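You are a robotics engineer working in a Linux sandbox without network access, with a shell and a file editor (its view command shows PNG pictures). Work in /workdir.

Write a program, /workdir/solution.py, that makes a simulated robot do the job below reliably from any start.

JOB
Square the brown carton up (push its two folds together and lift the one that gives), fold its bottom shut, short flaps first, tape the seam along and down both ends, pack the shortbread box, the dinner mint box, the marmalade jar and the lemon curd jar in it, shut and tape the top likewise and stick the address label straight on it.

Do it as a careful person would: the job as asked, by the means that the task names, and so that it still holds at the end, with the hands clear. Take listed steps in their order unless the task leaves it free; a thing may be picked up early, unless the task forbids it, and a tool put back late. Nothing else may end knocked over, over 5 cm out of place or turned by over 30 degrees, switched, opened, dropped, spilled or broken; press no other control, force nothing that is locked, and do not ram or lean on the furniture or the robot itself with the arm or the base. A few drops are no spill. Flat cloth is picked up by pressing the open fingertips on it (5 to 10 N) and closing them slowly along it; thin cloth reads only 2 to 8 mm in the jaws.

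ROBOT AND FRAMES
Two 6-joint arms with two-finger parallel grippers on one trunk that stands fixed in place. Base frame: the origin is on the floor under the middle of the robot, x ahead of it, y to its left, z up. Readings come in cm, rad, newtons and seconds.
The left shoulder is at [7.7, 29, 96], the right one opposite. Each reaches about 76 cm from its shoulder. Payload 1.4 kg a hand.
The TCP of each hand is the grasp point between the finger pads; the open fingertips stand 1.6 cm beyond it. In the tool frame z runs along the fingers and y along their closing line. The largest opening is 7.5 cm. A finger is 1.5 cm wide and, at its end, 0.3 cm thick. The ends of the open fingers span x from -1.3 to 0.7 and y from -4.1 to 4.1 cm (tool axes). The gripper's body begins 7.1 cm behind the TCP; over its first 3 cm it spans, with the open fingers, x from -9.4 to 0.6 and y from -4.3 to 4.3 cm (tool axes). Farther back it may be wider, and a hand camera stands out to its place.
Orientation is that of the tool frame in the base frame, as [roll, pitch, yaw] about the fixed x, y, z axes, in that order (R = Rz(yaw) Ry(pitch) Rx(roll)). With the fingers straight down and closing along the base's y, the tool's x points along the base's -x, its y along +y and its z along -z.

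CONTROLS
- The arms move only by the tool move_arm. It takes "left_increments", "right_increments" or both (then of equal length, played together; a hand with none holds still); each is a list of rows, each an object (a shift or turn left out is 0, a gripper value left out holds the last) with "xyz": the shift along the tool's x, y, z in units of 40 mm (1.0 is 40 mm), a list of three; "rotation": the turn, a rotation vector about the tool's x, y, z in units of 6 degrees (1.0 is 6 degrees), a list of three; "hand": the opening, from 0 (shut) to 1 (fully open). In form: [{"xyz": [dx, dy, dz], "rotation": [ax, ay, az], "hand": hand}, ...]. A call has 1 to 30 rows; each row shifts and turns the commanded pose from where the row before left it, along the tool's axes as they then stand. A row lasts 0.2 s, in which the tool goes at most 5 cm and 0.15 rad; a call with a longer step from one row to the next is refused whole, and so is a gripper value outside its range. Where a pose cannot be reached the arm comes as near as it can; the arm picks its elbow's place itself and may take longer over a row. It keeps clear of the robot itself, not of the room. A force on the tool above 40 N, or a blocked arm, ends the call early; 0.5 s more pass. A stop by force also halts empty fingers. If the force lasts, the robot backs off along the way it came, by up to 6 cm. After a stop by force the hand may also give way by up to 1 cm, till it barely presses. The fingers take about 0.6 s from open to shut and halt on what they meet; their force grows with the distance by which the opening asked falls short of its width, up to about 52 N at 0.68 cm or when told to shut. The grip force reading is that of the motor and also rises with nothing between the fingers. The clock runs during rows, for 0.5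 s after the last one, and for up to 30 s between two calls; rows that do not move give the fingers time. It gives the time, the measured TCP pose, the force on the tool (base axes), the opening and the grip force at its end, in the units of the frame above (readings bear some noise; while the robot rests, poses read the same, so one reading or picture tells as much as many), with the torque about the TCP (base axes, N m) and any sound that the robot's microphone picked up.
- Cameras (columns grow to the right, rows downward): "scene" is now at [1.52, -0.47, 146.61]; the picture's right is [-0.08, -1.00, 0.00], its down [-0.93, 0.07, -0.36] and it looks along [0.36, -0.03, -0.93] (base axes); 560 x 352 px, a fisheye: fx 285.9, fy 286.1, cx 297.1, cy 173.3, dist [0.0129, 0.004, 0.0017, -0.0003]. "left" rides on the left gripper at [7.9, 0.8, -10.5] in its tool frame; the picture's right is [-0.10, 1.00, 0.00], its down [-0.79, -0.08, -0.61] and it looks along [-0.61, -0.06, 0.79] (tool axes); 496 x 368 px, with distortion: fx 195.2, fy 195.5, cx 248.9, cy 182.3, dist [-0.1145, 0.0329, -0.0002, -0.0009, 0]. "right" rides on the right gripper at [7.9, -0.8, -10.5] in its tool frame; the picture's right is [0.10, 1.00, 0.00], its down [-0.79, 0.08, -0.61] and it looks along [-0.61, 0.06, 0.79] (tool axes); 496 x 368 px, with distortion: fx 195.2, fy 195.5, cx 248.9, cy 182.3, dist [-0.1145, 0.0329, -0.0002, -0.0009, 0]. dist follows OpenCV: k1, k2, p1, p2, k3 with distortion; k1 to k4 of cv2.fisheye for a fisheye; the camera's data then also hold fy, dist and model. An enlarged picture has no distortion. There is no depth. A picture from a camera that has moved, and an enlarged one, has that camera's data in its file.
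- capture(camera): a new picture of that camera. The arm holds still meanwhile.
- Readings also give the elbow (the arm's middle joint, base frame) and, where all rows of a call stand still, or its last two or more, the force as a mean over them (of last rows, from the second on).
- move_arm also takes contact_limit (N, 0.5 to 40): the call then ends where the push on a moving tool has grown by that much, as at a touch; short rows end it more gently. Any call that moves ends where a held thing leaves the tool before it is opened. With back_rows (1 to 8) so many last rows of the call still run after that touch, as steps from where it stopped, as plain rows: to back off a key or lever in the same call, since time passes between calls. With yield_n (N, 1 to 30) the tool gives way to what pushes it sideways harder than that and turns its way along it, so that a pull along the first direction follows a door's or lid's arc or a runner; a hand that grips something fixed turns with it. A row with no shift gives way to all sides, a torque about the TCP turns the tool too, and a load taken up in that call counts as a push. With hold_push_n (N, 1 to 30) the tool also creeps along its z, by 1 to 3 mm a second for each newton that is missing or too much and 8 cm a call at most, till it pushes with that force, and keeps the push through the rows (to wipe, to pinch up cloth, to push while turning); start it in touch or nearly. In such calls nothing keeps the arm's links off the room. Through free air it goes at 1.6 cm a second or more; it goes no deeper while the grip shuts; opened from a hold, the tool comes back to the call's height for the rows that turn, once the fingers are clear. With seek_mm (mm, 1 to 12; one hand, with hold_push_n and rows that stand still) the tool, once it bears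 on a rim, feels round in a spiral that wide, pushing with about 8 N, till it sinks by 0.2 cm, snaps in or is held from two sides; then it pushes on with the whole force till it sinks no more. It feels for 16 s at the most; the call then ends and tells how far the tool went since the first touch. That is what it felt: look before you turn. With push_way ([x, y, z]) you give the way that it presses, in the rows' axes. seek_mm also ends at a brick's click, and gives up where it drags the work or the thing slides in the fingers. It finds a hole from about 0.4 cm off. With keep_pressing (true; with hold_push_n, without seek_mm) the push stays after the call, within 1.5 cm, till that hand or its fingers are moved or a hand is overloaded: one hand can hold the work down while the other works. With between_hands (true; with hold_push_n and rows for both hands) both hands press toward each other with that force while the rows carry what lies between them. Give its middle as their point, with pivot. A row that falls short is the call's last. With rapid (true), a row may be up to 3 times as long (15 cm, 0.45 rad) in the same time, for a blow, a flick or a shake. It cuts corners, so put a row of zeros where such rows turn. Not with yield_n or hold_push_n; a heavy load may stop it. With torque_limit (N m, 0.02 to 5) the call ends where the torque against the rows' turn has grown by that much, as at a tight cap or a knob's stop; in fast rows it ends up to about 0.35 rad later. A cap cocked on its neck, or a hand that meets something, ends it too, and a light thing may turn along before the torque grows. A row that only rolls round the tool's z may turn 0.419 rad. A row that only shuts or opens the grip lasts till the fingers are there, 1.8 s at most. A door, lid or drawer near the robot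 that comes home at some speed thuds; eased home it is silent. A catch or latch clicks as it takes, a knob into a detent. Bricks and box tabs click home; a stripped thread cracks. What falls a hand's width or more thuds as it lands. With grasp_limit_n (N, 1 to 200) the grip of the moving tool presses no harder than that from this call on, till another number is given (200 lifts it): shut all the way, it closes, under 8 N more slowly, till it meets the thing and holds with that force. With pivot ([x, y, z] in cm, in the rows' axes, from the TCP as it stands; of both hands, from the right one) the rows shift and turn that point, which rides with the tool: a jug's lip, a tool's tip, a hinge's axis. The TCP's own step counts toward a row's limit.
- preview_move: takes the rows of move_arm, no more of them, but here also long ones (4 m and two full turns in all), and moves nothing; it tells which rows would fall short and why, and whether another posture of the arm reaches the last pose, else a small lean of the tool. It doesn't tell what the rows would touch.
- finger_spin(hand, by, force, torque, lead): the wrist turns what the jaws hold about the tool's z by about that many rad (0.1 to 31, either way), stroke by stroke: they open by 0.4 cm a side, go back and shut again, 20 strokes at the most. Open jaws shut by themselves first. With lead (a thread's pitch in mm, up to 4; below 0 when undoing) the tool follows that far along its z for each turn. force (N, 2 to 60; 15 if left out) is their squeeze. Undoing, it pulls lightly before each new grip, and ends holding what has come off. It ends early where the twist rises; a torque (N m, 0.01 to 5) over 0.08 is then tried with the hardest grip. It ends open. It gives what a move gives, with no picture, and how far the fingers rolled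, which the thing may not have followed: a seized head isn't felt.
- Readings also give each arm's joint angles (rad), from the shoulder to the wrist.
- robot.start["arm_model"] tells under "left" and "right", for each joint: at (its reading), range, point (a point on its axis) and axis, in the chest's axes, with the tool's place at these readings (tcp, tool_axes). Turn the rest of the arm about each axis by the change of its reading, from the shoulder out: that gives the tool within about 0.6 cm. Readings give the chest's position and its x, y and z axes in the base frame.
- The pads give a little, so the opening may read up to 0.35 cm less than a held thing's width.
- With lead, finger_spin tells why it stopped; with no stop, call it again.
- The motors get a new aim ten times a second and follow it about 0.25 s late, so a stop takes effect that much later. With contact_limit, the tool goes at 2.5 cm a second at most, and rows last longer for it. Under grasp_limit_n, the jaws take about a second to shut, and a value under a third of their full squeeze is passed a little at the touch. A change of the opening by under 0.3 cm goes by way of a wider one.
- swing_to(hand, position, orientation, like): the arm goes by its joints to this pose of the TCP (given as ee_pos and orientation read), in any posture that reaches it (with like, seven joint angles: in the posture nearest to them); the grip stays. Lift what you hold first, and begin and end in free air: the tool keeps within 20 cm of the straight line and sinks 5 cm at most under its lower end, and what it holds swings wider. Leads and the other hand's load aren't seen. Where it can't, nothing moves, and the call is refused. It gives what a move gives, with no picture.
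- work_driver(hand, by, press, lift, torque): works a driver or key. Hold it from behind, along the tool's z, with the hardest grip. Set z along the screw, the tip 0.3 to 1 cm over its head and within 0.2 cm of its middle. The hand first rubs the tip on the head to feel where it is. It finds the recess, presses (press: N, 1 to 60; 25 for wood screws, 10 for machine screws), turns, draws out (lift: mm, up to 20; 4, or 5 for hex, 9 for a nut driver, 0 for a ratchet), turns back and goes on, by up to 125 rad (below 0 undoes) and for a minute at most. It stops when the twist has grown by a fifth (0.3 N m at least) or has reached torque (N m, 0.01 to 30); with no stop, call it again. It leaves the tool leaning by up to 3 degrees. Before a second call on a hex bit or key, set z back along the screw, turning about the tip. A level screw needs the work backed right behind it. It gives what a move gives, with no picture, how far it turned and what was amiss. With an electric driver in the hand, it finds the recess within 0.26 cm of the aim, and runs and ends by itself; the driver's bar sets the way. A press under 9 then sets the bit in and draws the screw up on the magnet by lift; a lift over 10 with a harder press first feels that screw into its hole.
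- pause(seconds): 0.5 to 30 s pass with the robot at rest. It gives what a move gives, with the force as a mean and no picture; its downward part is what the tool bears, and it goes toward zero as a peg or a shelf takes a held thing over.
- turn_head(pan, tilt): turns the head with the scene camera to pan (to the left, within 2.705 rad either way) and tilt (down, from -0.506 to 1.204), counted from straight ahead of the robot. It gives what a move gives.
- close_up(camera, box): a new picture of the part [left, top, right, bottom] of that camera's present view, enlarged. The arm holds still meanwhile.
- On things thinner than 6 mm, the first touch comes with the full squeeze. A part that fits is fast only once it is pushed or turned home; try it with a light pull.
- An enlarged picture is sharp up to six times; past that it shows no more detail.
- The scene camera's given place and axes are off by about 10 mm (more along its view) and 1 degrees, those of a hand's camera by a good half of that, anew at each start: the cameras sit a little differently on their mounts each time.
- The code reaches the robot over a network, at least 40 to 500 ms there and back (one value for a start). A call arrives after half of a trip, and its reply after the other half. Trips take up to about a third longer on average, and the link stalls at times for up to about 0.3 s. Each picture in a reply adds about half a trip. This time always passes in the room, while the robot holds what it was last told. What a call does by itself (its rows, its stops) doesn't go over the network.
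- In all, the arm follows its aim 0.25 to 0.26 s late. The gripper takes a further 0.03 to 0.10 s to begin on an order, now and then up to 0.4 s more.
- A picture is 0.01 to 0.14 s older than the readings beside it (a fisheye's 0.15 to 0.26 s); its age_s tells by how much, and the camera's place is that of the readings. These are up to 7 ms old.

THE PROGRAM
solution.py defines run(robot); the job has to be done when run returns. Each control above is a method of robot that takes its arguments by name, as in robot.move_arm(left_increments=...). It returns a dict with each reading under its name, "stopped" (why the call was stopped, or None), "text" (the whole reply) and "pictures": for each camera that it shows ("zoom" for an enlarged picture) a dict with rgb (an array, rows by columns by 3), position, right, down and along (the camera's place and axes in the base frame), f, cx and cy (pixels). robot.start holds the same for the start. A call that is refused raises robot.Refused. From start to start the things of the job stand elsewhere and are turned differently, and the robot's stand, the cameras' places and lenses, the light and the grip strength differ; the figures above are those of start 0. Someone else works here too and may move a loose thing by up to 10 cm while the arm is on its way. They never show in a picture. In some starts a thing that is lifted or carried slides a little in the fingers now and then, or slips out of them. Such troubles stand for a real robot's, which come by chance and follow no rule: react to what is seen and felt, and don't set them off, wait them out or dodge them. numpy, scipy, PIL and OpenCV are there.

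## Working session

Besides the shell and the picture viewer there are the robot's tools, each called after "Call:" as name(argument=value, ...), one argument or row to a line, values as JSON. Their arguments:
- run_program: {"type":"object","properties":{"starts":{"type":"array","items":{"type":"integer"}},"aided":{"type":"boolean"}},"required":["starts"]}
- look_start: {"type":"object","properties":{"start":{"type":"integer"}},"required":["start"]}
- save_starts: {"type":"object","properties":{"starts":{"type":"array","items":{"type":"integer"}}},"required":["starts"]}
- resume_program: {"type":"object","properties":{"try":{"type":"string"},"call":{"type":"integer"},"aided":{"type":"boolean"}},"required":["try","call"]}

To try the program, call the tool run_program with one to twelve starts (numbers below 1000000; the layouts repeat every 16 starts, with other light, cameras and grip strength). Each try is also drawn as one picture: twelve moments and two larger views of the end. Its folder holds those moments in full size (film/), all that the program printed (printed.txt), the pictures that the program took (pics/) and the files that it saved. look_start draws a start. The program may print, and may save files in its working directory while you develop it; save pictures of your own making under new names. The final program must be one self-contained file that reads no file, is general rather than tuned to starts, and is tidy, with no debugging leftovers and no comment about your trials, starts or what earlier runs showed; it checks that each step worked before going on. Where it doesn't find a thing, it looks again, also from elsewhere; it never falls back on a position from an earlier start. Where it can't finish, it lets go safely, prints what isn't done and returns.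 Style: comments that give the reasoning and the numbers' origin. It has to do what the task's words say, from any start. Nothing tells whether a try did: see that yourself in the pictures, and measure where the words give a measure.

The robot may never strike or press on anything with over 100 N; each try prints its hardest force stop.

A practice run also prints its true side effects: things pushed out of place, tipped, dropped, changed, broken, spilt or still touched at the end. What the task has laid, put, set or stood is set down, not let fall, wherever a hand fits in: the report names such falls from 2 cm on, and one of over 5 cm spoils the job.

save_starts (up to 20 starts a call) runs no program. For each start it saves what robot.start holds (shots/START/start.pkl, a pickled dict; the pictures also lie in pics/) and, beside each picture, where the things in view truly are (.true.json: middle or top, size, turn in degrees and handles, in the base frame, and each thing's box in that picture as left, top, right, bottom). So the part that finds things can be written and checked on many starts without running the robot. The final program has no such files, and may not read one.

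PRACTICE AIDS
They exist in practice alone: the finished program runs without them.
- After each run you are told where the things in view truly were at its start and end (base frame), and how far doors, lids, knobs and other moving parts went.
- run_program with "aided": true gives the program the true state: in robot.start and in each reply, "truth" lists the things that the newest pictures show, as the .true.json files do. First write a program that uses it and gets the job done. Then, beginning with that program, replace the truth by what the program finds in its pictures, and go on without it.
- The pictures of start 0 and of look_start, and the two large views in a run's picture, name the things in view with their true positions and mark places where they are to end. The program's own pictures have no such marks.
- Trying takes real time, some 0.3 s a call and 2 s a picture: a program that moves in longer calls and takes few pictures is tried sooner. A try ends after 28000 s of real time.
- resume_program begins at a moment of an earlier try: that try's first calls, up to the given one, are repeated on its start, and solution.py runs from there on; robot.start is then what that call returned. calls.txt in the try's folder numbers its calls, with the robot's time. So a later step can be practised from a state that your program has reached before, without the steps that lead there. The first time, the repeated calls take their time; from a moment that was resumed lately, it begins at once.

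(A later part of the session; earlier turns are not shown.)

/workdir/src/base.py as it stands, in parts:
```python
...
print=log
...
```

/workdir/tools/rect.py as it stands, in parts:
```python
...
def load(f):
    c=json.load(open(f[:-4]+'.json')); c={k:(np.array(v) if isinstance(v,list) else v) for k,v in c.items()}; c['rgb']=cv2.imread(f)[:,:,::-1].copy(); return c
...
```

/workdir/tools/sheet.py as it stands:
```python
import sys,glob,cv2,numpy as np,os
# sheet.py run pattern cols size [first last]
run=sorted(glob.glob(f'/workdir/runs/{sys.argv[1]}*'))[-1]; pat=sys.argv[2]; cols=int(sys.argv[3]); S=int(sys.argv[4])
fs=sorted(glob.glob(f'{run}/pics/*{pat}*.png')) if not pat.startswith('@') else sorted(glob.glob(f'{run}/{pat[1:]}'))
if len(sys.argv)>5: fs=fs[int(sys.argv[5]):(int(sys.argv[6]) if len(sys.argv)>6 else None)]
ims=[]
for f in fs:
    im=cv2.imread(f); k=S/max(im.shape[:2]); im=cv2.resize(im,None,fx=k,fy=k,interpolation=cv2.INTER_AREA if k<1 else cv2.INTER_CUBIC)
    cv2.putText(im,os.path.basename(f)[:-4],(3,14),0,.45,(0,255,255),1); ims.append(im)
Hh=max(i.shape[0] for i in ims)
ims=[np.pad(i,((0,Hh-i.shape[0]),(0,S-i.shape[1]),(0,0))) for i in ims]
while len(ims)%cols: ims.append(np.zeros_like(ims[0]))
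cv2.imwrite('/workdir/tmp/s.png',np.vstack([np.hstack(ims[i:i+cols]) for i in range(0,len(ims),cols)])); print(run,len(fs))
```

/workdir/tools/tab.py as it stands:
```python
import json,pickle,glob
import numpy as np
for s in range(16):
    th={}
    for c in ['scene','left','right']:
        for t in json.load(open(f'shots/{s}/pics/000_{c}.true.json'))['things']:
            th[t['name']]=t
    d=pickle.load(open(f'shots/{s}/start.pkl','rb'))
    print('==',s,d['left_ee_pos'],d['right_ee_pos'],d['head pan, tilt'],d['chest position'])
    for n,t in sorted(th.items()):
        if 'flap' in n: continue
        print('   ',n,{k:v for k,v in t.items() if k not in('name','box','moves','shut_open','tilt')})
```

View /workdir/start0/pics/000_scene.png

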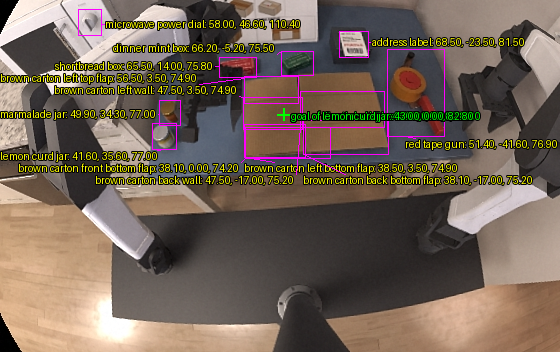

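```bash
cd /workdir; python3 -c "
import json
t=json.load(open('shots/0/pics/000_scene.true.json'))
for x in t['things']: print(x)
"; ls runs/012_start0 runs/012_start0/*; cat runs/012_start0/log.txt; cat runs/012_start0/calls.txt | cut -c1-150; python3 tools/tab.py
```

```text
{'name': 'shortbread box', 'centre': [65.5, 14.0, 75.8], 'size': [11.0, 5.0, 3.6], 'yaw': 95.0, 'tilt': 0, 'foot_top_z': [74.0, 77.6], 'box': [219, 57, 256, 77]}
{'name': 'brown carton inside', 'top': [43.0, 0.0, 82.8], 'size': [22.8, 15.8], 'yaw': -90.0}
{'name': 'dinner mint box', 'centre': [66.2, -5.2, 75.5], 'size': [9.0, 4.5, 3.0], 'yaw': 116.0, 'tilt': 0, 'foot_top_z': [74.0, 77.0], 'box': [281, 51, 313, 75]}
{'name': 'marmalade jar', 'centre': [49.9, 34.3, 77.0], 'size': [5.2, 5.2, 6.0], 'yaw': 111.0, 'tilt': 0, 'foot_top_z': [74.0, 80.0], 'box': [159, 100, 180, 125]}
{'name': 'lemon curd jar', 'centre': [41.6, 35.6, 77.0], 'size': [5.2, 5.2, 6.0], 'yaw': -94.0, 'tilt': 0, 'foot_top_z': [74.0, 80.0], 'box': [152, 123, 176, 149]}
{'name': 'address label', 'centre': [68.5, -23.5, 81.5], 'size': [7.6, 11.4, 0.0], 'yaw': -90.0, 'tilt': 0, 'foot_top_z': [81.4, 81.6], 'box': [339, 31, 368, 57]}
{'name': 'brown carton left bottom flap', 'centre': [38.5, 3.5, 74.9], 'handles': [[35.0, 0.8, 75.0]], 'moves': 'turns', 'axis': [0.0, -1.0, 0.03], 'pivot': [42.8, 3.5, 74.9], 'now': 0.0, 'shut_open': [90.0, 0.0], 'box': [244, 124, 305, 157]}
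{'name': 'brown carton front bottom flap', 'centre': [38.1, 0.0, 74.2], 'handles': [[34.6, 3.9, 74.2]], 'moves': 'turns', 'axis': [0.0, 1.0, 0.0], 'pivot': [42.4, 0.0, 74.2], 'now': 0.0, 'shut_open': [90.0, 0.0], 'box': [245, 127, 330, 158]}
{'name': 'brown carton left wall', 'centre': [47.5, 3.5, 74.9], 'moves': 'turns', 'axis': [-1.0, 0.0, 0.0], 'pivot': [47.5, -5.0, 75.0], 'now': 2.0, 'shut_open': [90.0, 0.0], 'box': [243, 97, 302, 129]}
{'name': 'red tape gun', 'centre': [51.4, -41.6, 76.9], 'size': [30.7, 12.5, 5.8], 'yaw': 10.0, 'tilt': 0, 'foot_top_z': [74.0, 79.8], 'handles': [[42.5, -44.9, 76.9]], 'box': [387, 49, 444, 136]}
{'name': 'brown carton right bottom flap', 'centre': [38.5, -20.5, 74.5], 'handles': [[35.0, -17.8, 74.4]], 'moves': 'turns', 'axis': [0.0, 1.0, -0.03], 'pivot': [42.8, -20.5, 74.5], 'now': -0.0, 'shut_open': [90.0, 0.0]}
{'name': 'brown carton left top flap', 'centre': [56.5, 3.5, 74.9], 'handles': [[60.0, 3.5, 74.9]], 'moves': 'turns', 'axis': [0.0, 1.0, -0.03], 'pivot': [52.2, 3.5, 74.9], 'now': 0.0, 'shut_open': [90.0, 0.0], 'box': [244, 76, 298, 103]}
{'name': 'brown carton back bottom flap', 'centre': [38.1, -17.0, 75.2], 'handles': [[34.6, -20.9, 75.2]], 'moves': 'turns', 'axis': [0.0, -1.0, 0.0], 'pivot': [42.4, -17.0, 75.2], 'now': 0.0, 'shut_open': [90.0, 0.0], 'box': [303, 120, 388, 154]}
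{'name': 'brown carton back wall', 'centre': [47.5, -17.0, 75.2], 'moves': 'turns', 'axis': [-1.0, 0.0, 0.0], 'pivot': [47.5, -29.0, 75.0], 'now': 178.0, 'shut_open': [90.0, 0.0], 'box': [300, 91, 384, 127]}
{'name': 'microwave timer dial', 'centre': [58.0, 46.6, 100.7], 'handles': [[58.0, 46.6, 100.7]], 'moves': 'turns', 'axis': [1.0, 0.0, 0.0], 'pivot': [59.4, 46.6, 100.7], 'now': 0.0, 'shut_open': [0.0, 300.0]}
{'name': 'microwave power dial', 'centre': [58.0, 46.6, 110.4], 'handles': [[58.0, 46.6, 110.4]], 'moves': 'turns', 'axis': [1.0, 0.0, 0.0], 'pivot': [59.4, 46.6, 110.4], 'now': 180.0, 'shut_open': [0.0, 180.0], 'box': [78, 9, 101, 35]}
runs/012_start0/calls.txt
runs/012_start0/film.png
runs/012_start0/log.txt
runs/012_start0/printed.txt
runs/012_start0/solution.py

runs/012_start0:
calls.txt
film
film.png
log.txt
pics
printed.txt
solution.py

runs/012_start0/film:
00_0s.png
01_1s.png
02_7s.png
03_7s.png
04_12s.png
05_18s.png
06_24s.png
07_29s.png
08_34s.png
09_34s.png
10_43s.png
11_43s.png

runs/012_start0/pics:
000_left.json
000_left.png
000_right.json
000_right.png
000_scene.json
000_scene.png
002_scene.json
002_scene.png
022_zoom.json
022_zoom.png
036_zoom.json
036_zoom.png
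046_zoom.json
046_zoom.png
[46.5  2.6 74. ]
table [np.float64(0.3502420627584115), np.float64(-0.04268918949296108)]
0 2 L [46.47 15.65  0.23] [ 2.9 -1.  -1.6] R [ 46.24 -27.27   0.51] [ 2.1  0.6 -1.9] [('left wall', [48.0, 6.2, 74.9], 2.0, None)]
0 2 L [46.36 14.59  0.22] [ 5.1  1.3 -1.7] R [ 46.4  -26.17   0.62] [ 3.  -0.6 -1.8] [('left wall', [48.0, 6.3, 74.9], 2.0, None)]
5 2 L [46.21 14.42  0.25] [-6.5  3.9  1.4] R [ 46.29 -25.95   0.68] [-4.9 -1.4  0.8] [('left wall', [48.0, 6.3, 74.9], 2.0, None)]
26 2 L [46.01 13.62  0.46] [-1.3 22.8 -0.9] R [ 46.39 -25.17   1.16] [ -2.3 -21.    1.2] [('left wall', [47.9, 6.4, 75.0], 3.2, None)]
26 6 L [46.   13.59  0.51] [-0.3 21.8 -1.4] R [ 46.3  -25.25   1.72] [  0.1 -22.5  -1. ] [('left wall', [47.9, 6.3, 75.3], 5.1, None)]
20 13 L [46.22 13.81  0.42] [ 1.2 15.6 -0.9] R [ 46.12 -25.22   3.8 ] [ -0.6 -14.5  -1.7] [('left wall', [48.0, 6.4, 76.4], 12.1, None)]
10 25 L [46.46 14.11  0.43] [-7.   7.4 -1.3] R [ 46.26 -24.56   7.05] [ 1.  -8.1 -1.9] [('left wall', [48.2, 6.9, 78.1], 23.8, None)]
4 40 L [46.51 14.58  0.27] [ 8.5  3.9 -2.7] R [ 46.43 -22.83  10.59] [-4.2 -4.6 -1.9] [('left wall', [48.2, 8.0, 79.4], 33.1, None)]
4 55 L [46.51 14.62  0.25] [ 2.3  1.7 -0.4] R [ 46.5  -19.43  13.53] [ 4.  -4.   0.3] [('left wall', [48.3, 9.7, 81.2], 51.8, None)]
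4 70 L [46.42 14.71  0.26] [-0.5  3.4 -2.1] R [ 46.62 -15.27  15.91] [ 4.4 -3.1  2. ] [('left wall', [48.3, 11.8, 82.5], 68.4, None)]
4 80 L [46.75 14.3   1.07] [ 1.3  1.2 -0.9] R [ 46.61 -12.22  17.01] [-4.  -2.8  0.2] [('left wall', [48.6, 13.1, 83.7], 82.7, None)]
4 90 L [46.59 14.07  1.12] [-0.4  0.5 -0.2] R [46.76 -9.15 17.3 ] [ 0.6 -2.   1.7] [('left wall', [48.6, 14.4, 83.9], 94.4, None)]
0 90 L [46.56 16.37  0.23] [-6.2 -1.6  0.9] R [ 46.51 -10.91  17.45] [-0.8 -0.8 -0.8] [('', [48.0, 3.9, 74.3], None, 1), ('left wall', [48.5, 14.4, 82.9], 79.1, None)]
0 80 L [46.59 16.21  0.23] [ 2.   0.  -1.8] R [ 46.6  -13.72  17.47] [8.1 0.8 0.3] [('', [48.0, 3.9, 74.2], None, 0), ('left wall', [48.2, 8.3, 78.2], 25.7, None)]
0 70 L [46.58 16.23  0.17] [ 2.2  0.5 -0.1] R [ 46.72 -16.69  16.74] [9.4 0.8 2. ] [('', [48.0, 3.9, 74.2], None, 0), ('left wall', [48.2, 8.3, 78.2], 25.7, None)]
0 60 L [46.56 16.21  0.17] [0.5 0.  0.1] R [ 46.69 -19.34  15.65] [0.1 0.4 1.3] [('', [48.0, 3.9, 74.2], None, 0), ('left wall', [48.2, 8.3, 78.2], 25.7, None)]
0 50 L [46.56 16.21  0.17] [0.  0.3 0.3] R [ 46.6  -21.82  14.13] [0.4 0.2 1.9] [('', [48.0, 3.9, 74.2], None, 0), ('left wall', [48.2, 8.3, 78.2], 25.7, None)]
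3 60 L [46.33 13.69  0.69] [-8.   0.5  2.3] R [ 46.16 -17.06  14.59] [-0.7 -0.4 -1. ] [('', [48.0, 1.7, 74.4], None, 1), ('left wall', [48.2, 6.1, 78.5], 25.6, None)]
3 75 L [46.53 13.4   1.12] [ 1.7 -0.8 -0.1] R [ 46.08 -13.24  16.25] [ 2.9 -0.1  0.2] [('', [48.1, 1.3, 74.5], None, 2), ('left wall', [48.3, 5.5, 78.6], 24.8, None)]
3 90 L [46.62 13.57  1.63] [-0.1  0.6  1. ] R [46.22 -9.1  16.83] [-1.1 -0.3  0.3] [('', [48.1, 1.3, 74.2], None, 0), ('left wall', [48.3, 5.7, 78.1], 24.7, None)]
3 100 L [46.41 13.56  1.7 ] [-8.3 -1.8  2.7] R [46.33 -6.44 17.01] [2.9 0.6 1.4] [('', [48.1, 1.3, 74.2], None, 0), ('left wall', [48.3, 5.7, 78.1], 24.7, None)]
3 110 L [46.43 13.8   1.73] [-4.3 -0.9  1.6] R [46.37 -3.59 16.08] [-7.4 -0.7 -0.4] [('', [48.1, 1.3, 74.2], None, 0), ('left wall', [48.3, 5.7, 78.1], 24.7, None)]
3 120 L [46.51 13.93  1.83] [ 0.3 -0.9  0.9] R [46.2  -0.89 14.7 ] [ 2.  -0.3  0.9] [('', [48.1, 1.3, 74.2], None, 0), ('left wall', [48.3, 5.7, 78.1], 24.7, None)]
0 115 L [46.53 16.26  0.4 ] [-2.5 -2.2  1.1] R [46.27 -3.53 16.34] [5.1 1.6 0.3] [('', [48.1, 1.3, 74.2], None, 0), ('left wall', [48.3, 5.7, 78.1], 24.7, None)]
0 100 L [46.55 16.24  0.39] [ 8.6  2.7 -5.6] R [46.29 -7.9  17.39] [ 0.5  0.6 -0.9] [('', [48.1, 1.3, 74.2], None, 0), ('left wall', [48.3, 5.7, 78.1], 24.7, None)]
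0 90 L [46.55 16.38  0.29] [-5.9 -1.8  0.7] R [ 46.28 -10.75  17.7 ] [8.6 2.6 0.5] [('', [48.1, 1.3, 74.2], None, 0), ('left wall', [48.3, 5.7, 78.1], 24.7, None)]
0 80 L [46.54 16.14  0.24] [0.1 0.6 0.9] R [ 46.35 -13.72  17.52] [8.9 0.4 0.4] [('', [48.1, 1.3, 74.2], None, 0), ('left wall', [48.3, 5.7, 78.1], 24.7, None)]
0 70 L [46.59 16.21  0.17] [-5.   0.2  1.1] R [ 46.36 -16.6   16.8 ] [-5.2 -0.1 -1.5] [('', [48.1, 1.3, 74.2], None, 0), ('left wall', [48.3, 5.7, 78.1], 24.7, None)]
0 60 L [46.49 16.16  0.18] [ 0.7  0.  -0.8] R [ 46.43 -19.21  15.77] [7.1 0.4 0.4] [('', [48.1, 1.3, 74.2], None, 0), ('left wall', [48.3, 5.7, 78.1], 24.7, None)]
C[48.1, 1.3, 74.2] y-92.0 t0 babofl=0 batofl=0 bawa=155 frbofl=0 frtofl=0 lebofl=0 letofl=0 lewa=25 ribofl=-0
1 1.2 s turn_head
2 1.2 s capture
3 2.8 s move_arm
4 5.7 s move_arm
5 7.3 s move_arm
6 8.8 s move_arm
7 9.5 s move_arm
8 10.3 s move_arm
9 11.1 s move_arm
10 12.5 s move_arm
11 13.2 s move_arm
12 14.0 s move_arm
13 15.0 s move_arm
14 16.1 s move_arm
15 17.1 s move_arm
16 18.0 s move_arm
17 19.0 s move_arm
18 20.0 s move_arm
19 20.0 s close_up
20 21.0 s move_arm
21 22.0 s move_arm
22 23.0 s move_arm
23 23.7 s move_arm
24 24.7 s move_arm
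25 25.7 s move_arm
26 26.7 s move_arm
27 27.9 s move_arm
28 29.1 s move_arm
29 30.1 s move_arm
30 31.1 s move_arm
31 31.1 s close_up
32 32.2 s move_arm
33 33.1 s move_arm
34 34.2 s move_arm
35 35.2 s move_arm
36 36.2 s move_arm
37 37.0 s move_arm
38 42.5 s pause
39 42.6 s close_up
== 0 [30.44, 13.66, 97.34] [27.71, -44.0, 97.03] [-0.077, 1.201] [0.01, -0.01, 96.01]
    address label {'centre': [68.5, -23.5, 81.5], 'size': [7.6, 11.4, 0.0], 'yaw': -90.0, 'foot_top_z': [81.4, 81.6]}
    brown carton back wall {'centre': [47.5, -17.0, 75.2], 'axis': [-1.0, 0.0, 0.0], 'pivot': [47.5, -29.0, 75.0], 'now': 178.0}
    brown carton inside {'top': [43.0, 0.0, 82.8], 'size': [22.8, 15.8], 'yaw': -90.0}
    brown carton left wall {'centre': [47.5, 3.5, 74.9], 'axis': [-1.0, 0.0, 0.0], 'pivot': [47.5, -5.0, 75.0], 'now': 2.0}
    dinner mint box {'centre': [66.2, -5.2, 75.5], 'size': [9.0, 4.5, 3.0], 'yaw': 116.0, 'foot_top_z': [74.0, 77.0]}
    lemon curd jar {'centre': [41.6, 35.6, 77.0], 'size': [5.2, 5.2, 6.0], 'yaw': -94.0, 'foot_top_z': [74.0, 80.0]}
    marmalade jar {'centre': [49.9, 34.3, 77.0], 'size': [5.2, 5.2, 6.0], 'yaw': 111.0, 'foot_top_z': [74.0, 80.0]}
    microwave power dial {'centre': [58.0, 46.6, 110.4], 'handles': [[58.0, 46.6, 110.4]], 'axis': [1.0, 0.0, 0.0], 'pivot': [59.4, 46.6, 110.4], 'now': 180.0}
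    microwave timer dial {'centre': [58.0, 46.6, 100.7], 'handles': [[58.0, 46.6, 100.7]], 'axis': [1.0, 0.0, 0.0], 'pivot': [59.4, 46.6, 100.7], 'now': 0.0}
    red tape gun {'centre': [51.4, -41.6, 76.9], 'size': [30.7, 12.5, 5.8], 'yaw': 10.0, 'foot_top_z': [74.0, 79.8], 'handles': [[42.5, -44.9, 76.9]]}
    shortbread box {'centre': [65.5, 14.0, 75.8], 'size': [11.0, 5.0, 3.6], 'yaw': 95.0, 'foot_top_z': [74.0, 77.6]}
== 1 [33.22, 21.28, 97.3] [26.47, -6.54, 97.3] [-0.389, 0.782] [0.01, 0.02, 96.01]
    address label {'centre': [52.8, -22.5, 81.5], 'size': [7.6, 11.4, 0.0], 'yaw': -97.0, 'foot_top_z': [81.4, 81.6]}
    brown carton {'centre': [29.8, -2.9, 74.2], 'size': [24.0, 10.1, 0.4], 'yaw': -79.0, 'foot_top_z': [74.0, 74.3]}
    brown carton back wall {'centre': [33.2, -19.5, 75.2], 'axis': [-0.98, -0.2, 0.0], 'pivot': [35.6, -31.3, 75.0], 'now': 178.0}
    brown carton inside {'top': [25.4, -3.8, 82.8], 'size': [22.8, 15.8], 'yaw': -79.0}
    brown carton left wall {'centre': [29.1, 0.5, 74.9], 'axis': [-0.98, -0.2, 0.0], 'pivot': [30.8, -7.8, 75.0], 'now': 2.0}
    dinner mint box {'centre': [53.9, 29.1, 75.5], 'size': [9.0, 4.5, 3.0], 'yaw': 102.0, 'foot_top_z': [74.0, 77.0]}
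    lemon curd jar {'centre': [40.3, 28.2, 77.0], 'size': [5.2, 5.2, 6.0], 'yaw': -79.0, 'foot_top_z': [74.0, 80.0]}
    marmalade jar {'centre': [28.0, 18.0, 77.0], 'size': [5.2, 5.2, 6.0], 'yaw': -62.0, 'foot_top_z': [74.0, 80.0]}
    microwave power dial {'centre': [43.0, 46.7, 110.4], 'handles': [[43.0, 46.7, 110.4]], 'axis': [1.0, 0.0, 0.0], 'pivot': [44.4, 46.7, 110.4], 'now': 180.0}
    shortbread box {'centre': [52.0, 7.8, 75.8], 'size': [11.0, 5.0, 3.6], 'yaw': 9.0, 'foot_top_z': [74.0, 77.6]}
== 2 [27.25, 44.64, 97.05] [34.45, -19.26, 97.26] [0.127, 1.11] [0.0, -0.01, 95.99]
    address label {'centre': [59.4, -34.4, 81.5], 'size': [7.6, 11.4, 0.0], 'yaw': -74.0, 'foot_top_z': [81.4, 81.6]}
    brown carton {'centre': [33.3, -10.4, 74.2], 'size': [24.0, 10.1, 0.4], 'yaw': -95.0, 'foot_top_z': [74.0, 74.3]}
    brown carton back wall {'centre': [31.8, -27.3, 75.2], 'axis': [-1.0, 0.09, 0.0], 'pivot': [30.7, -39.3, 75.0], 'now': 178.0}
    brown carton inside {'top': [28.9, -10.0, 82.8], 'size': [22.8, 15.8], 'yaw': -95.0}
    brown carton left wall {'centre': [33.6, -6.9, 74.9], 'axis': [-1.0, 0.09, 0.0], 'pivot': [32.9, -15.4, 75.0], 'now': 2.0}
    dinner mint box {'centre': [51.0, 4.6, 75.5], 'size': [9.0, 4.5, 3.0], 'yaw': 162.0, 'foot_top_z': [74.0, 77.0]}
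    lemon curd jar {'centre': [39.3, 24.4, 77.0], 'size': [5.2, 5.2, 6.0], 'yaw': 80.0, 'foot_top_z': [74.0, 80.0]}
    marmalade jar {'centre': [31.3, 9.2, 77.0], 'size': [5.2, 5.2, 6.0], 'yaw': -65.0, 'foot_top_z': [74.0, 80.0]}
    microwave power dial {'centre': [48.0, 36.6, 110.4], 'handles': [[48.0, 36.6, 110.4]], 'axis': [1.0, 0.0, 0.0], 'pivot': [49.4, 36.6, 110.4], 'now': 180.0}
    microwave timer dial {'centre': [48.0, 36.6, 100.7], 'handles': [[48.0, 36.6, 100.7]], 'axis': [1.0, 0.0, 0.0], 'pivot': [49.4, 36.6, 100.7], 'now': 0.0}
    shortbread box {'centre': [48.2, 17.4, 75.8], 'size': [11.0, 5.0, 3.6], 'yaw': -81.0, 'foot_top_z': [74.0, 77.6]}
== 3 [31.33, 11.08, 97.37] [30.83, -12.09, 97.35] [-0.045, 0.88] [-0.01, -0.01, 96.01]
    address label {'centre': [67.1, -29.1, 81.5], 'size': [7.6, 11.4, 0.0], 'yaw': -84.0, 'foot_top_z': [81.4, 81.6]}
    brown carton back wall {'centre': [41.1, -24.2, 75.2], 'axis': [-0.99, 0.15, 0.0], 'pivot': [39.4, -36.0, 75.0], 'now': 178.0}
    brown carton inside {'top': [39.2, -6.7, 82.8], 'size': [22.8, 15.8], 'yaw': -98.0}
    brown carton left wall {'centre': [44.2, -3.9, 74.9], 'axis': [-0.99, 0.15, 0.0], 'pivot': [42.9, -12.3, 75.0], 'now': 2.0}
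    dinner mint box {'centre': [63.6, 9.5, 75.5], 'size': [9.0, 4.5, 3.0], 'yaw': 110.0, 'foot_top_z': [74.0, 77.0]}
    lemon curd jar {'centre': [40.1, 25.6, 77.0], 'size': [5.2, 5.2, 6.0], 'yaw': 11.0, 'foot_top_z': [74.0, 80.0]}
    marmalade jar {'centre': [58.4, 21.0, 77.0], 'size': [5.2, 5.2, 6.0], 'yaw': 179.0, 'foot_top_z': [74.0, 80.0]}
    microwave power dial {'centre': [53.0, 41.7, 110.4], 'handles': [[53.0, 41.7, 110.4]], 'axis': [1.0, 0.0, 0.0], 'pivot': [54.4, 41.7, 110.4], 'now': 180.0}
    microwave timer dial {'centre': [53.0, 41.7, 100.7], 'handles': [[53.0, 41.7, 100.7]], 'axis': [1.0, 0.0, 0.0], 'pivot': [54.4, 41.7, 100.7], 'now': 0.0}
    shortbread box {'centre': [39.6, 16.0, 75.8], 'size': [11.0, 5.0, 3.6], 'yaw': 178.0, 'foot_top_z': [74.0, 77.6]}
== 4 [33.94, 19.65, 97.34] [25.1, -10.5, 102.34] [-0.007, 1.045] [-0.01, -0.01, 96.0]
    address label {'centre': [58.9, -28.2, 81.5], 'size': [7.6, 11.4, 0.0], 'yaw': -85.0, 'foot_top_z': [81.4, 81.6]}
    brown carton {'centre': [29.4, -4.1, 74.2], 'size': [24.0, 10.1, 0.4], 'yaw': -89.0, 'foot_top_z': [74.0, 74.3]}
    brown carton back wall {'centre': [29.6, -21.0, 75.2], 'axis': [-1.0, -0.01, 0.0], 'pivot': [29.7, -33.0, 75.0], 'now': 178.0}
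< truncated lines 182-203 >
...: [[29.8, 54.5, 80.5]], 'axis': [-1.0, 0.0, 0.0], 'now': 0.0}
== 6 [24.25, 48.7, 97.23] [31.81, -10.03, 97.23] [0.208, 1.201] [0.0, -0.0, 96.0]
    address label {'centre': [63.5, -23.5, 81.5], 'size': [7.6, 11.4, 0.0], 'yaw': -90.0, 'foot_top_z': [81.4, 81.6]}
    brown carton {'centre': [42.5, 0.0, 74.2], 'size': [24.0, 10.1, 0.4], 'yaw': -90.0, 'foot_top_z': [74.0, 74.3]}
    brown carton back wall {'centre': [42.5, -17.0, 75.2], 'axis': [-1.0, 0.0, 0.0], 'pivot': [42.5, -29.0, 75.0], 'now': 178.0}
    brown carton inside {'top': [38.0, 0.0, 82.8], 'size': [22.8, 15.8], 'yaw': -90.0}
    brown carton left wall {'centre': [42.5, 3.5, 74.9], 'axis': [-1.0, 0.0, 0.0], 'pivot': [42.5, -5.0, 75.0], 'now': 2.0}
    dinner mint box {'centre': [62.2, 9.3, 75.5], 'size': [9.0, 4.5, 3.0], 'yaw': -116.0, 'foot_top_z': [74.0, 77.0]}
    lemon curd jar {'centre': [50.6, 20.5, 77.0], 'size': [5.2, 5.2, 6.0], 'yaw': 170.0, 'foot_top_z': [74.0, 80.0]}
    marmalade jar {'centre': [32.8, 25.0, 77.0], 'size': [5.2, 5.2, 6.0], 'yaw': 98.0, 'foot_top_z': [74.0, 80.0]}
    microwave power dial {'centre': [53.0, 46.6, 110.4], 'handles': [[53.0, 46.6, 110.4]], 'axis': [1.0, 0.0, 0.0], 'pivot': [54.4, 46.6, 110.4], 'now': 180.0}
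    microwave timer dial {'centre': [53.0, 46.6, 100.7], 'handles': [[53.0, 46.6, 100.7]], 'axis': [1.0, 0.0, 0.0], 'pivot': [54.4, 46.6, 100.7], 'now': 0.0}
    shortbread box {'centre': [60.8, 22.1, 75.8], 'size': [11.0, 5.0, 3.6], 'yaw': -116.0, 'foot_top_z': [74.0, 77.6]}
== 7 [31.57, 10.7, 97.34] [28.64, -17.06, 100.73] [0.204, 0.969] [0.02, -0.0, 96.0]
    address label {'centre': [61.4, -34.0, 81.5], 'size': [7.6, 11.4, 0.0], 'yaw': -65.0, 'foot_top_z': [81.4, 81.6]}
    brown carton {'centre': [41.8, -10.0, 74.2], 'size': [24.0, 10.1, 0.4], 'yaw': -106.0, 'foot_top_z': [74.0, 74.3]}
    brown carton back wall {'centre': [37.0, -26.3, 75.2], 'axis': [-0.96, 0.28, 0.0], 'pivot': [33.6, -37.8, 75.0], 'now': 178.0}
    brown carton inside {'top': [37.5, -8.7, 82.8], 'size': [22.8, 15.8], 'yaw': -106.0}
    brown carton left wall {'centre': [42.7, -6.6, 74.9], 'axis': [-0.96, 0.28, 0.0], 'pivot': [40.4, -14.8, 75.0], 'now': 2.0}
    dinner mint box {'centre': [57.5, 5.3, 75.5], 'size': [9.0, 4.5, 3.0], 'yaw': -15.0, 'foot_top_z': [74.0, 77.0]}
    lemon curd jar {'centre': [28.1, 23.0, 77.0], 'size': [5.2, 5.2, 6.0], 'yaw': 54.0, 'foot_top_z': [74.0, 80.0]}
    marmalade jar {'centre': [30.9, 12.4, 77.0], 'size': [5.2, 5.2, 6.0], 'yaw': 31.0, 'foot_top_z': [74.0, 80.0]}
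    microwave power dial {'centre': [48.0, 36.6, 110.4], 'handles': [[48.0, 36.6, 110.4]], 'axis': [1.0, 0.0, 0.0], 'pivot': [49.4, 36.6, 110.4], 'now': 180.0}
    microwave timer dial {'centre': [48.0, 36.6, 100.7], 'handles': [[48.0, 36.6, 100.7]], 'axis': [1.0, 0.0, 0.0], 'pivot': [49.4, 36.6, 100.7], 'now': 0.0}
    shortbread box {'centre': [55.0, 19.0, 75.8], 'size': [11.0, 5.0, 3.6], 'yaw': 16.0, 'foot_top_z': [74.0, 77.6]}
== 8 [28.2, 42.96, 97.25] [29.08, -16.48, 102.36] [-0.087, 1.154] [-0.01, 0.02, 95.99]
    address label {'centre': [56.0, -30.7, 81.5], 'size': [7.6, 11.4, 0.0], 'yaw': -93.0, 'foot_top_z': [81.4, 81.6]}
    brown carton {'centre': [35.3, -14.3, 74.2], 'size': [24.0, 10.1, 0.4], 'yaw': -98.0, 'foot_top_z': [74.0, 74.3]}
    brown carton back wall {'centre': [32.8, -31.1, 75.2], 'axis': [-0.99, 0.14, 0.0], 'pivot': [31.1, -43.0, 75.0], 'now': 178.0}
    brown carton inside {'top': [30.9, -13.6, 82.8], 'size': [22.8, 15.8], 'yaw': -98.0}
    brown carton left wall {'centre': [35.8, -10.8, 74.9], 'axis': [-0.99, 0.14, 0.0], 'pivot': [34.6, -19.2, 75.0], 'now': 2.0}
    dinner mint box {'centre': [61.3, 3.0, 75.5], 'size': [9.0, 4.5, 3.0], 'yaw': 109.0, 'foot_top_z': [74.0, 77.0]}
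    lemon curd jar {'centre': [38.2, 23.3, 77.0], 'size': [5.2, 5.2, 6.0], 'yaw': -166.0, 'foot_top_z': [74.0, 80.0]}
    marmalade jar {'centre': [27.5, 12.2, 77.0], 'size': [5.2, 5.2, 6.0], 'yaw': -143.0, 'foot_top_z': [74.0, 80.0]}
    microwave door {'centre': [50.8, 59.6, 105.1], 'handles': [[45.6, 45.1, 105.1]], 'axis': [0.0, 0.0, -1.0], 'pivot': [49.4, 76.8, 104.5], 'now': 0.0}
    microwave power dial {'centre': [48.0, 36.7, 110.4], 'handles': [[48.0, 36.7, 110.4]], 'axis': [1.0, 0.0, 0.0], 'pivot': [49.4, 36.7, 110.4], 'now': 180.0}
    microwave timer dial {'centre': [48.0, 36.7, 100.7], 'handles': [[48.0, 36.7, 100.7]], 'axis': [1.0, 0.0, 0.0], 'pivot': [49.4, 36.7, 100.7], 'now': 0.0}
    shortbread box {'centre': [44.1, 5.9, 75.8], 'size': [11.0, 5.0, 3.6], 'yaw': -19.0, 'foot_top_z': [74.0, 77.6]}
== 9 [30.15, 14.28, 101.74] [25.27, -10.11, 101.4] [0.243, 0.787] [0.02, 0.0, 95.99]
    address label {'centre': [73.9, -23.4, 81.5], 'size': [7.6, 11.4, 0.0], 'yaw': -104.0, 'foot_top_z': [81.4, 81.6]}
    brown carton {'centre': [47.4, -2.8, 74.2], 'size': [24.0, 10.1, 0.4], 'yaw': -80.0, 'foot_top_z': [74.0, 74.3]}
    brown carton back wall {'centre': [50.4, -19.6, 75.2], 'axis': [-0.99, -0.17, 0.0], 'pivot': [52.4, -31.4, 75.0], 'now': 178.0}
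    brown carton inside {'top': [43.1, -3.6, 82.8], 'size': [22.8, 15.8], 'yaw': -80.0}
    brown carton left wall {'centre': [46.8, 0.6, 74.9], 'axis': [-0.99, -0.17, 0.0], 'pivot': [48.3, -7.7, 75.0], 'now': 2.0}
    dinner mint box {'centre': [67.1, 5.6, 75.5], 'size': [9.0, 4.5, 3.0], 'yaw': 171.0, 'foot_top_z': [74.0, 77.0]}
    lemon curd jar {'centre': [34.8, 21.2, 77.0], 'size': [5.2, 5.2, 6.0], 'yaw': -93.0, 'foot_top_z': [74.0, 80.0]}
    marmalade jar {'centre': [39.3, 28.6, 77.0], 'size': [5.2, 5.2, 6.0], 'yaw': -175.0, 'foot_top_z': [74.0, 80.0]}
    microwave power dial {'centre': [58.0, 46.7, 110.4], 'handles': [[58.0, 46.7, 110.4]], 'axis': [1.0, 0.0, 0.0], 'pivot': [59.4, 46.7, 110.4], 'now': 180.0}
    microwave timer dial {'centre': [58.0, 46.7, 100.7], 'handles': [[58.0, 46.7, 100.7]], 'axis': [1.0, 0.0, 0.0], 'pivot': [59.4, 46.7, 100.7], 'now': 0.0}
    shortbread box {'centre': [63.1, 19.0, 75.8], 'size': [11.0, 5.0, 3.6], 'yaw': -41.0, 'foot_top_z': [74.0, 77.6]}
== 10 [27.33, 44.54, 100.26] [34.11, -19.7, 97.26] [0.438, 1.133] [-0.0, 0.01, 96.01]
    address label {'centre': [64.0, -31.9, 81.5], 'size': [7.6, 11.4, 0.0], 'yaw': -90.0, 'foot_top_z': [81.4, 81.6]}
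    brown carton {'centre': [42.5, -12.5, 74.2], 'size': [24.0, 10.1, 0.4], 'yaw': -98.0, 'foot_top_z': [74.0, 74.3]}
    brown carton back wall {'centre': [40.2, -29.3, 75.2], 'axis': [-0.99, 0.14, 0.0], 'pivot': [38.5, -41.2, 75.0], 'now': 178.0}
    brown carton inside {'top': [38.1, -11.9, 82.8], 'size': [22.8, 15.8], 'yaw': -98.0}
    brown carton left wall {'centre': [42.9, -9.0, 74.9], 'axis': [-0.99, 0.14, 0.0], 'pivot': [41.8, -17.4, 75.0], 'now': 2.0}
    dinner mint box {'centre': [42.0, 9.6, 75.5], 'size': [9.0, 4.5, 3.0], 'yaw': 129.0, 'foot_top_z': [74.0, 77.0]}
    lemon curd jar {'centre': [53.0, 10.5, 77.0], 'size': [5.2, 5.2, 6.0], 'yaw': -72.0, 'foot_top_z': [74.0, 80.0]}
    marmalade jar {'centre': [54.5, 21.1, 77.0], 'size': [5.2, 5.2, 6.0], 'yaw': -25.0, 'foot_top_z': [74.0, 80.0]}
    microwave power dial {'centre': [53.0, 36.6, 110.4], 'handles': [[53.0, 36.6, 110.4]], 'axis': [1.0, 0.0, 0.0], 'pivot': [54.4, 36.6, 110.4], 'now': 180.0}
    microwave timer dial {'centre': [53.0, 36.6, 100.7], 'handles': [[53.0, 36.6, 100.7]], 'axis': [1.0, 0.0, 0.0], 'pivot': [54.4, 36.6, 100.7], 'now': 0.0}
    shortbread box {'centre': [28.6, 17.6, 75.8], 'size': [11.0, 5.0, 3.6], 'yaw': 97.0, 'foot_top_z': [74.0, 77.6]}
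== 11 [28.44, 43.16, 100.68] [34.05, -19.91, 97.25] [-0.361, 1.201] [-0.0, -0.01, 96.02]
    address label {'centre': [61.2, -34.6, 81.5], 'size': [7.6, 11.4, 0.0], 'yaw': -88.0, 'foot_top_z': [81.4, 81.6]}
    brown carton {'centre': [34.1, -9.7, 74.2], 'size': [24.0, 10.1, 0.4], 'yaw': -94.0, 'foot_top_z': [74.0, 74.3]}
    brown carton back wall {'centre': [33.0, -26.6, 75.2], 'axis': [-1.0, 0.07, 0.0], 'pivot': [32.2, -38.6, 75.0], 'now': 178.0}
    brown carton inside {'top': [29.6, -9.4, 82.8], 'size': [22.8, 15.8], 'yaw': -94.0}
    brown carton left wall {'centre': [34.3, -6.2, 74.9], 'axis': [-1.0, 0.07, 0.0], 'pivot': [33.8, -14.7, 75.0], 'now': 2.0}
    dinner mint box {'centre': [55.0, -18.7, 75.5], 'size': [9.0, 4.5, 3.0], 'yaw': -160.0, 'foot_top_z': [74.0, 77.0]}
    lemon curd jar {'centre': [38.4, 19.2, 77.0], 'size': [5.2, 5.2, 6.0], 'yaw': 102.0, 'foot_top_z': [74.0, 80.0]}
    marmalade jar {'centre': [50.3, 8.7, 77.0], 'size': [5.2, 5.2, 6.0], 'yaw': -68.0, 'foot_top_z': [74.0, 80.0]}
    microwave power dial {'centre': [48.0, 36.6, 110.4], 'handles': [[48.0, 36.6, 110.4]], 'axis': [1.0, 0.0, 0.0], 'pivot': [49.4, 36.6, 110.4], 'now': 180.0}
    microwave timer dial {'centre': [48.0, 36.6, 100.7], 'handles': [[48.0, 36.6, 100.7]], 'axis': [1.0, 0.0, 0.0], 'pivot': [49.4, 36.6, 100.7], 'now': 0.0}
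    shortbread box {'centre': [25.5, 15.2, 75.8], 'size': [11.0, 5.0, 3.6], 'yaw': 85.0, 'foot_top_z': [74.0, 77.6]}
== 12 [29.47, 40.92, 97.15] [29.27, -26.44, 102.14] [0.086, 1.14] [-0.01, -0.01, 96.01]
    address label {'centre': [67.6, -37.8, 81.5], 'size': [7.6, 11.4, 0.0], 'yaw': -102.0, 'foot_top_z': [81.4, 81.6]}
    brown carton {'centre': [49.1, -18.9, 74.2], 'size': [24.0, 10.1, 0.4], 'yaw': -109.0, 'foot_top_z': [74.0, 74.3]}
    brown carton back wall {'centre': [43.5, -35.0, 75.2], 'axis': [-0.94, 0.33, 0.0], 'pivot': [39.6, -46.3, 75.0], 'now': 178.0}
    brown carton inside {'top': [44.9, -17.4, 82.8], 'size': [22.8, 15.8], 'yaw': -109.0}
    brown carton left wall {'centre': [50.3, -15.6, 74.9], 'axis': [-0.94, 0.33, 0.0], 'pivot': [47.5, -23.6, 75.0], 'now': 2.0}
    dinner mint box {'centre': [69.6, -26.2, 75.5], 'size': [9.0, 4.5, 3.0], 'yaw': -175.0, 'foot_top_z': [74.0, 77.0]}
    lemon curd jar {'centre': [44.4, 5.9, 77.0], 'size': [5.2, 5.2, 6.0], 'yaw': -15.0, 'foot_top_z': [74.0, 80.0]}
    marmalade jar {'centre': [68.9, 3.4, 77.0], 'size': [5.2, 5.2, 6.0], 'yaw': -113.0, 'foot_top_z': [74.0, 80.0]}
    microwave door {'centre': [60.8, 54.6, 105.1], 'handles': [[55.6, 40.1, 105.1]], 'axis': [0.0, 0.0, -1.0], 'pivot': [59.4, 71.8, 104.5], 'now': 0.0}
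    microwave power dial {'centre': [58.0, 31.6, 110.4], 'handles': [[58.0, 31.6, 110.4]], 'axis': [1.0, 0.0, 0.0], 'pivot': [59.4, 31.6, 110.4], 'now': 180.0}
    microwave timer dial {'centre': [58.0, 31.6, 100.7], 'handles': [[58.0, 31.6, 100.7]], 'axis': [1.0, 0.0, 0.0], 'pivot': [59.4, 31.6, 100.7], 'now': 0.0}
    shortbread box {'centre': [58.0, 8.3, 75.8], 'size': [11.0, 5.0, 3.6], 'yaw': -62.0, 'foot_top_z': [74.0, 77.6]}
== 13 [26.26, 46.68, 100.96] [31.15, -11.87, 97.28] [0.321, 0.827] [-0.01, -0.0, 95.99]
    address label {'centre': [63.5, -28.5, 81.5], 'size': [7.6, 11.4, 0.0], 'yaw': -90.0, 'foot_top_z': [81.4, 81.6]}
    brown carton {'centre': [42.5, -5.0, 74.2], 'size': [24.0, 10.1, 0.4], 'yaw': -90.0, 'foot_top_z': [74.0, 74.3]}
    brown carton back wall {'centre': [42.5, -22.0, 75.2], 'axis': [-1.0, 0.0, 0.0], 'pivot': [42.5, -34.0, 75.0], 'now': 178.0}
    brown carton inside {'top': [38.0, -5.0, 82.8], 'size': [22.8, 15.8], 'yaw': -90.0}
    brown carton left wall {'centre': [42.5, -1.5, 74.9], 'axis': [-1.0, 0.0, 0.0], 'pivot': [42.5, -10.0, 75.0], 'now': 2.0}
    dinner mint box {'centre': [65.8, -5.0, 75.5], 'size': [9.0, 4.5, 3.0], 'yaw': -11.0, 'foot_top_z': [74.0, 77.0]}
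    lemon curd jar {'centre': [41.0, 27.8, 77.0], 'size': [5.2, 5.2, 6.0], 'yaw': -74.0, 'foot_top_z': [74.0, 80.0]}
    marmalade jar {'centre': [62.7, 18.8, 77.0], 'size': [5.2, 5.2, 6.0], 'yaw': 77.0, 'foot_top_z': [74.0, 80.0]}
    microwave power dial {'centre': [53.0, 41.7, 110.4], 'handles': [[53.0, 41.7, 110.4]], 'axis': [1.0, 0.0, 0.0], 'pivot': [54.4, 41.7, 110.4], 'now': 180.0}
    microwave timer dial {'centre': [53.0, 41.7, 100.7], 'handles': [[53.0, 41.7, 100.7]], 'axis': [1.0, 0.0, 0.0], 'pivot': [54.4, 41.7, 100.7], 'now': 0.0}
    shortbread box {'centre': [48.6, 15.2, 75.8], 'size': [11.0, 5.0, 3.6], 'yaw': 42.0, 'foot_top_z': [74.0, 77.6]}
== 14 [25.84, 46.9, 97.16] [25.75, -9.25, 102.52] [-0.356, 0.621] [-0.01, -0.0, 96.03]
    address label {'centre': [68.1, -33.0, 81.5], 'size': [7.6, 11.4, 0.0], 'yaw': -80.0, 'foot_top_z': [81.4, 81.6]}
    brown carton {'centre': [41.8, -2.8, 74.2], 'size': [24.0, 10.1, 0.4], 'yaw': -89.0, 'foot_top_z': [74.0, 74.3]}
    brown carton back wall {'centre': [42.0, -19.8, 75.2], 'axis': [-1.0, -0.01, 0.0], 'pivot': [42.1, -31.8, 75.0], 'now': 178.0}
    brown carton inside {'top': [37.3, -2.9, 82.8], 'size': [22.8, 15.8], 'yaw': -89.0}
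    brown carton left wall {'centre': [41.8, 0.7, 74.9], 'axis': [-1.0, -0.01, 0.0], 'pivot': [41.9, -7.8, 75.0], 'now': 2.0}
    dinner mint box {'centre': [61.7, 4.0, 75.5], 'size': [9.0, 4.5, 3.0], 'yaw': -103.0, 'foot_top_z': [74.0, 77.0]}
    lemon curd jar {'centre': [42.0, 14.7, 77.0], 'size': [5.2, 5.2, 6.0], 'yaw': -13.0, 'foot_top_z': [74.0, 80.0]}
    marmalade jar {'centre': [69.4, 22.1, 77.0], 'size': [5.2, 5.2, 6.0], 'yaw': 16.0, 'foot_top_z': [74.0, 80.0]}
    microwave door {'centre': [60.8, 59.6, 105.1], 'handles': [[55.6, 45.1, 105.1]], 'axis': [0.0, 0.0, -1.0], 'pivot': [59.4, 76.8, 104.5], 'now': 0.0}
    microwave power dial {'centre': [58.0, 36.6, 110.4], 'handles': [[58.0, 36.6, 110.4]], 'axis': [1.0, 0.0, 0.0], 'pivot': [59.4, 36.6, 110.4], 'now': 180.0}
    microwave timer dial {'centre': [58.0, 36.6, 100.7], 'handles': [[58.0, 36.6, 100.7]], 'axis': [1.0, 0.0, 0.0], 'pivot': [59.4, 36.6, 100.7], 'now': 0.0}
    shortbread box {'centre': [55.4, 18.1, 75.8], 'size': [11.0, 5.0, 3.6], 'yaw': -160.0, 'foot_top_z': [74.0, 77.6]}
== 15 [31.94, 9.66, 97.31] [34.4, -19.5, 97.26] [-0.358, 0.93] [0.01, 0.0, 96.0]
    address label {'centre': [64.2, -31.6, 81.5], 'size': [7.6, 11.4, 0.0], 'yaw': -92.0, 'foot_top_z': [81.4, 81.6]}
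    brown carton back wall {'centre': [40.7, -29.8, 75.2], 'axis': [-0.99, 0.14, 0.0], 'pivot': [39.0, -41.7, 75.0], 'now': 178.0}
    brown carton inside {'top': [38.7, -12.4, 82.8], 'size': [22.8, 15.8], 'yaw': -98.0}
    brown carton left wall {'centre': [43.6, -9.5, 74.9], 'axis': [-0.99, 0.14, 0.0], 'pivot': [42.4, -18.0, 75.0], 'now': 2.0}
    dinner mint box {'centre': [61.8, 6.4, 75.5], 'size': [9.0, 4.5, 3.0], 'yaw': -114.0, 'foot_top_z': [74.0, 77.0]}
    lemon curd jar {'centre': [30.5, 21.3, 77.0], 'size': [5.2, 5.2, 6.0], 'yaw': 126.0, 'foot_top_z': [74.0, 80.0]}
    marmalade jar {'centre': [57.8, 18.1, 77.0], 'size': [5.2, 5.2, 6.0], 'yaw': -30.0, 'foot_top_z': [74.0, 80.0]}
    microwave power dial {'centre': [48.0, 36.6, 110.4], 'handles': [[48.0, 36.6, 110.4]], 'axis': [1.0, 0.0, 0.0], 'pivot': [49.4, 36.6, 110.4], 'now': 180.0}
    microwave timer dial {'centre': [48.0, 36.6, 100.7], 'handles': [[48.0, 36.6, 100.7]], 'axis': [1.0, 0.0, 0.0], 'pivot': [49.4, 36.6, 100.7], 'now': 0.0}
    shortbread box {'centre': [30.9, 7.8, 75.8], 'size': [11.0, 5.0, 3.6], 'yaw': 163.0, 'foot_top_z': [74.0, 77.6]}
```

```bash
cd /workdir; ls tmp; for r in 003 004 005 007 008; do echo $r; ls runs/$r*/pics/*.png | xargs -n1 basename | tr '\n' ' '; echo; done
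```

```text
a.png
a_open.png
b.png
b_shut.png
c_side.png
d_side.png
log.txt
m0.png
m1.png
s.png
003
000_left.png 000_right.png 000_scene.png 002_scene.png 003_zoom.png 004_zoom.png 005_zoom.png 006_zoom.png 007_zoom.png 008_zoom.png 009_zoom.png 010_zoom.png 
004
000_left.png 000_right.png 000_scene.png 
005
000_left.png 000_right.png 000_scene.png 002_scene.png 003_zoom.png 005_zoom.png 007_zoom.png 017_zoom.png 018_zoom.png 020_zoom.png 021_zoom.png 024_zoom.png 025_zoom.png 027_zoom.png 028_zoom.png 
007
000_left.png 000_right.png 000_scene.png 002_scene.png 005_zoom.png 007_zoom.png 010_zoom.png 012_zoom.png 
008
000_left.png 000_right.png 000_scene.png 002_scene.png 006_zoom.png 010_zoom.png 015_zoom.png 019_zoom.png 026_zoom.png 
```

```bash
cd /workdir; python3 tools/sheet.py 003 zoom 4 480; cp tmp/s.png tmp/a.png; python3 tools/sheet.py 007 zoom 4 480
```

```text
/workdir/runs/003_start5 8
/workdir/runs/007_start5 4
```

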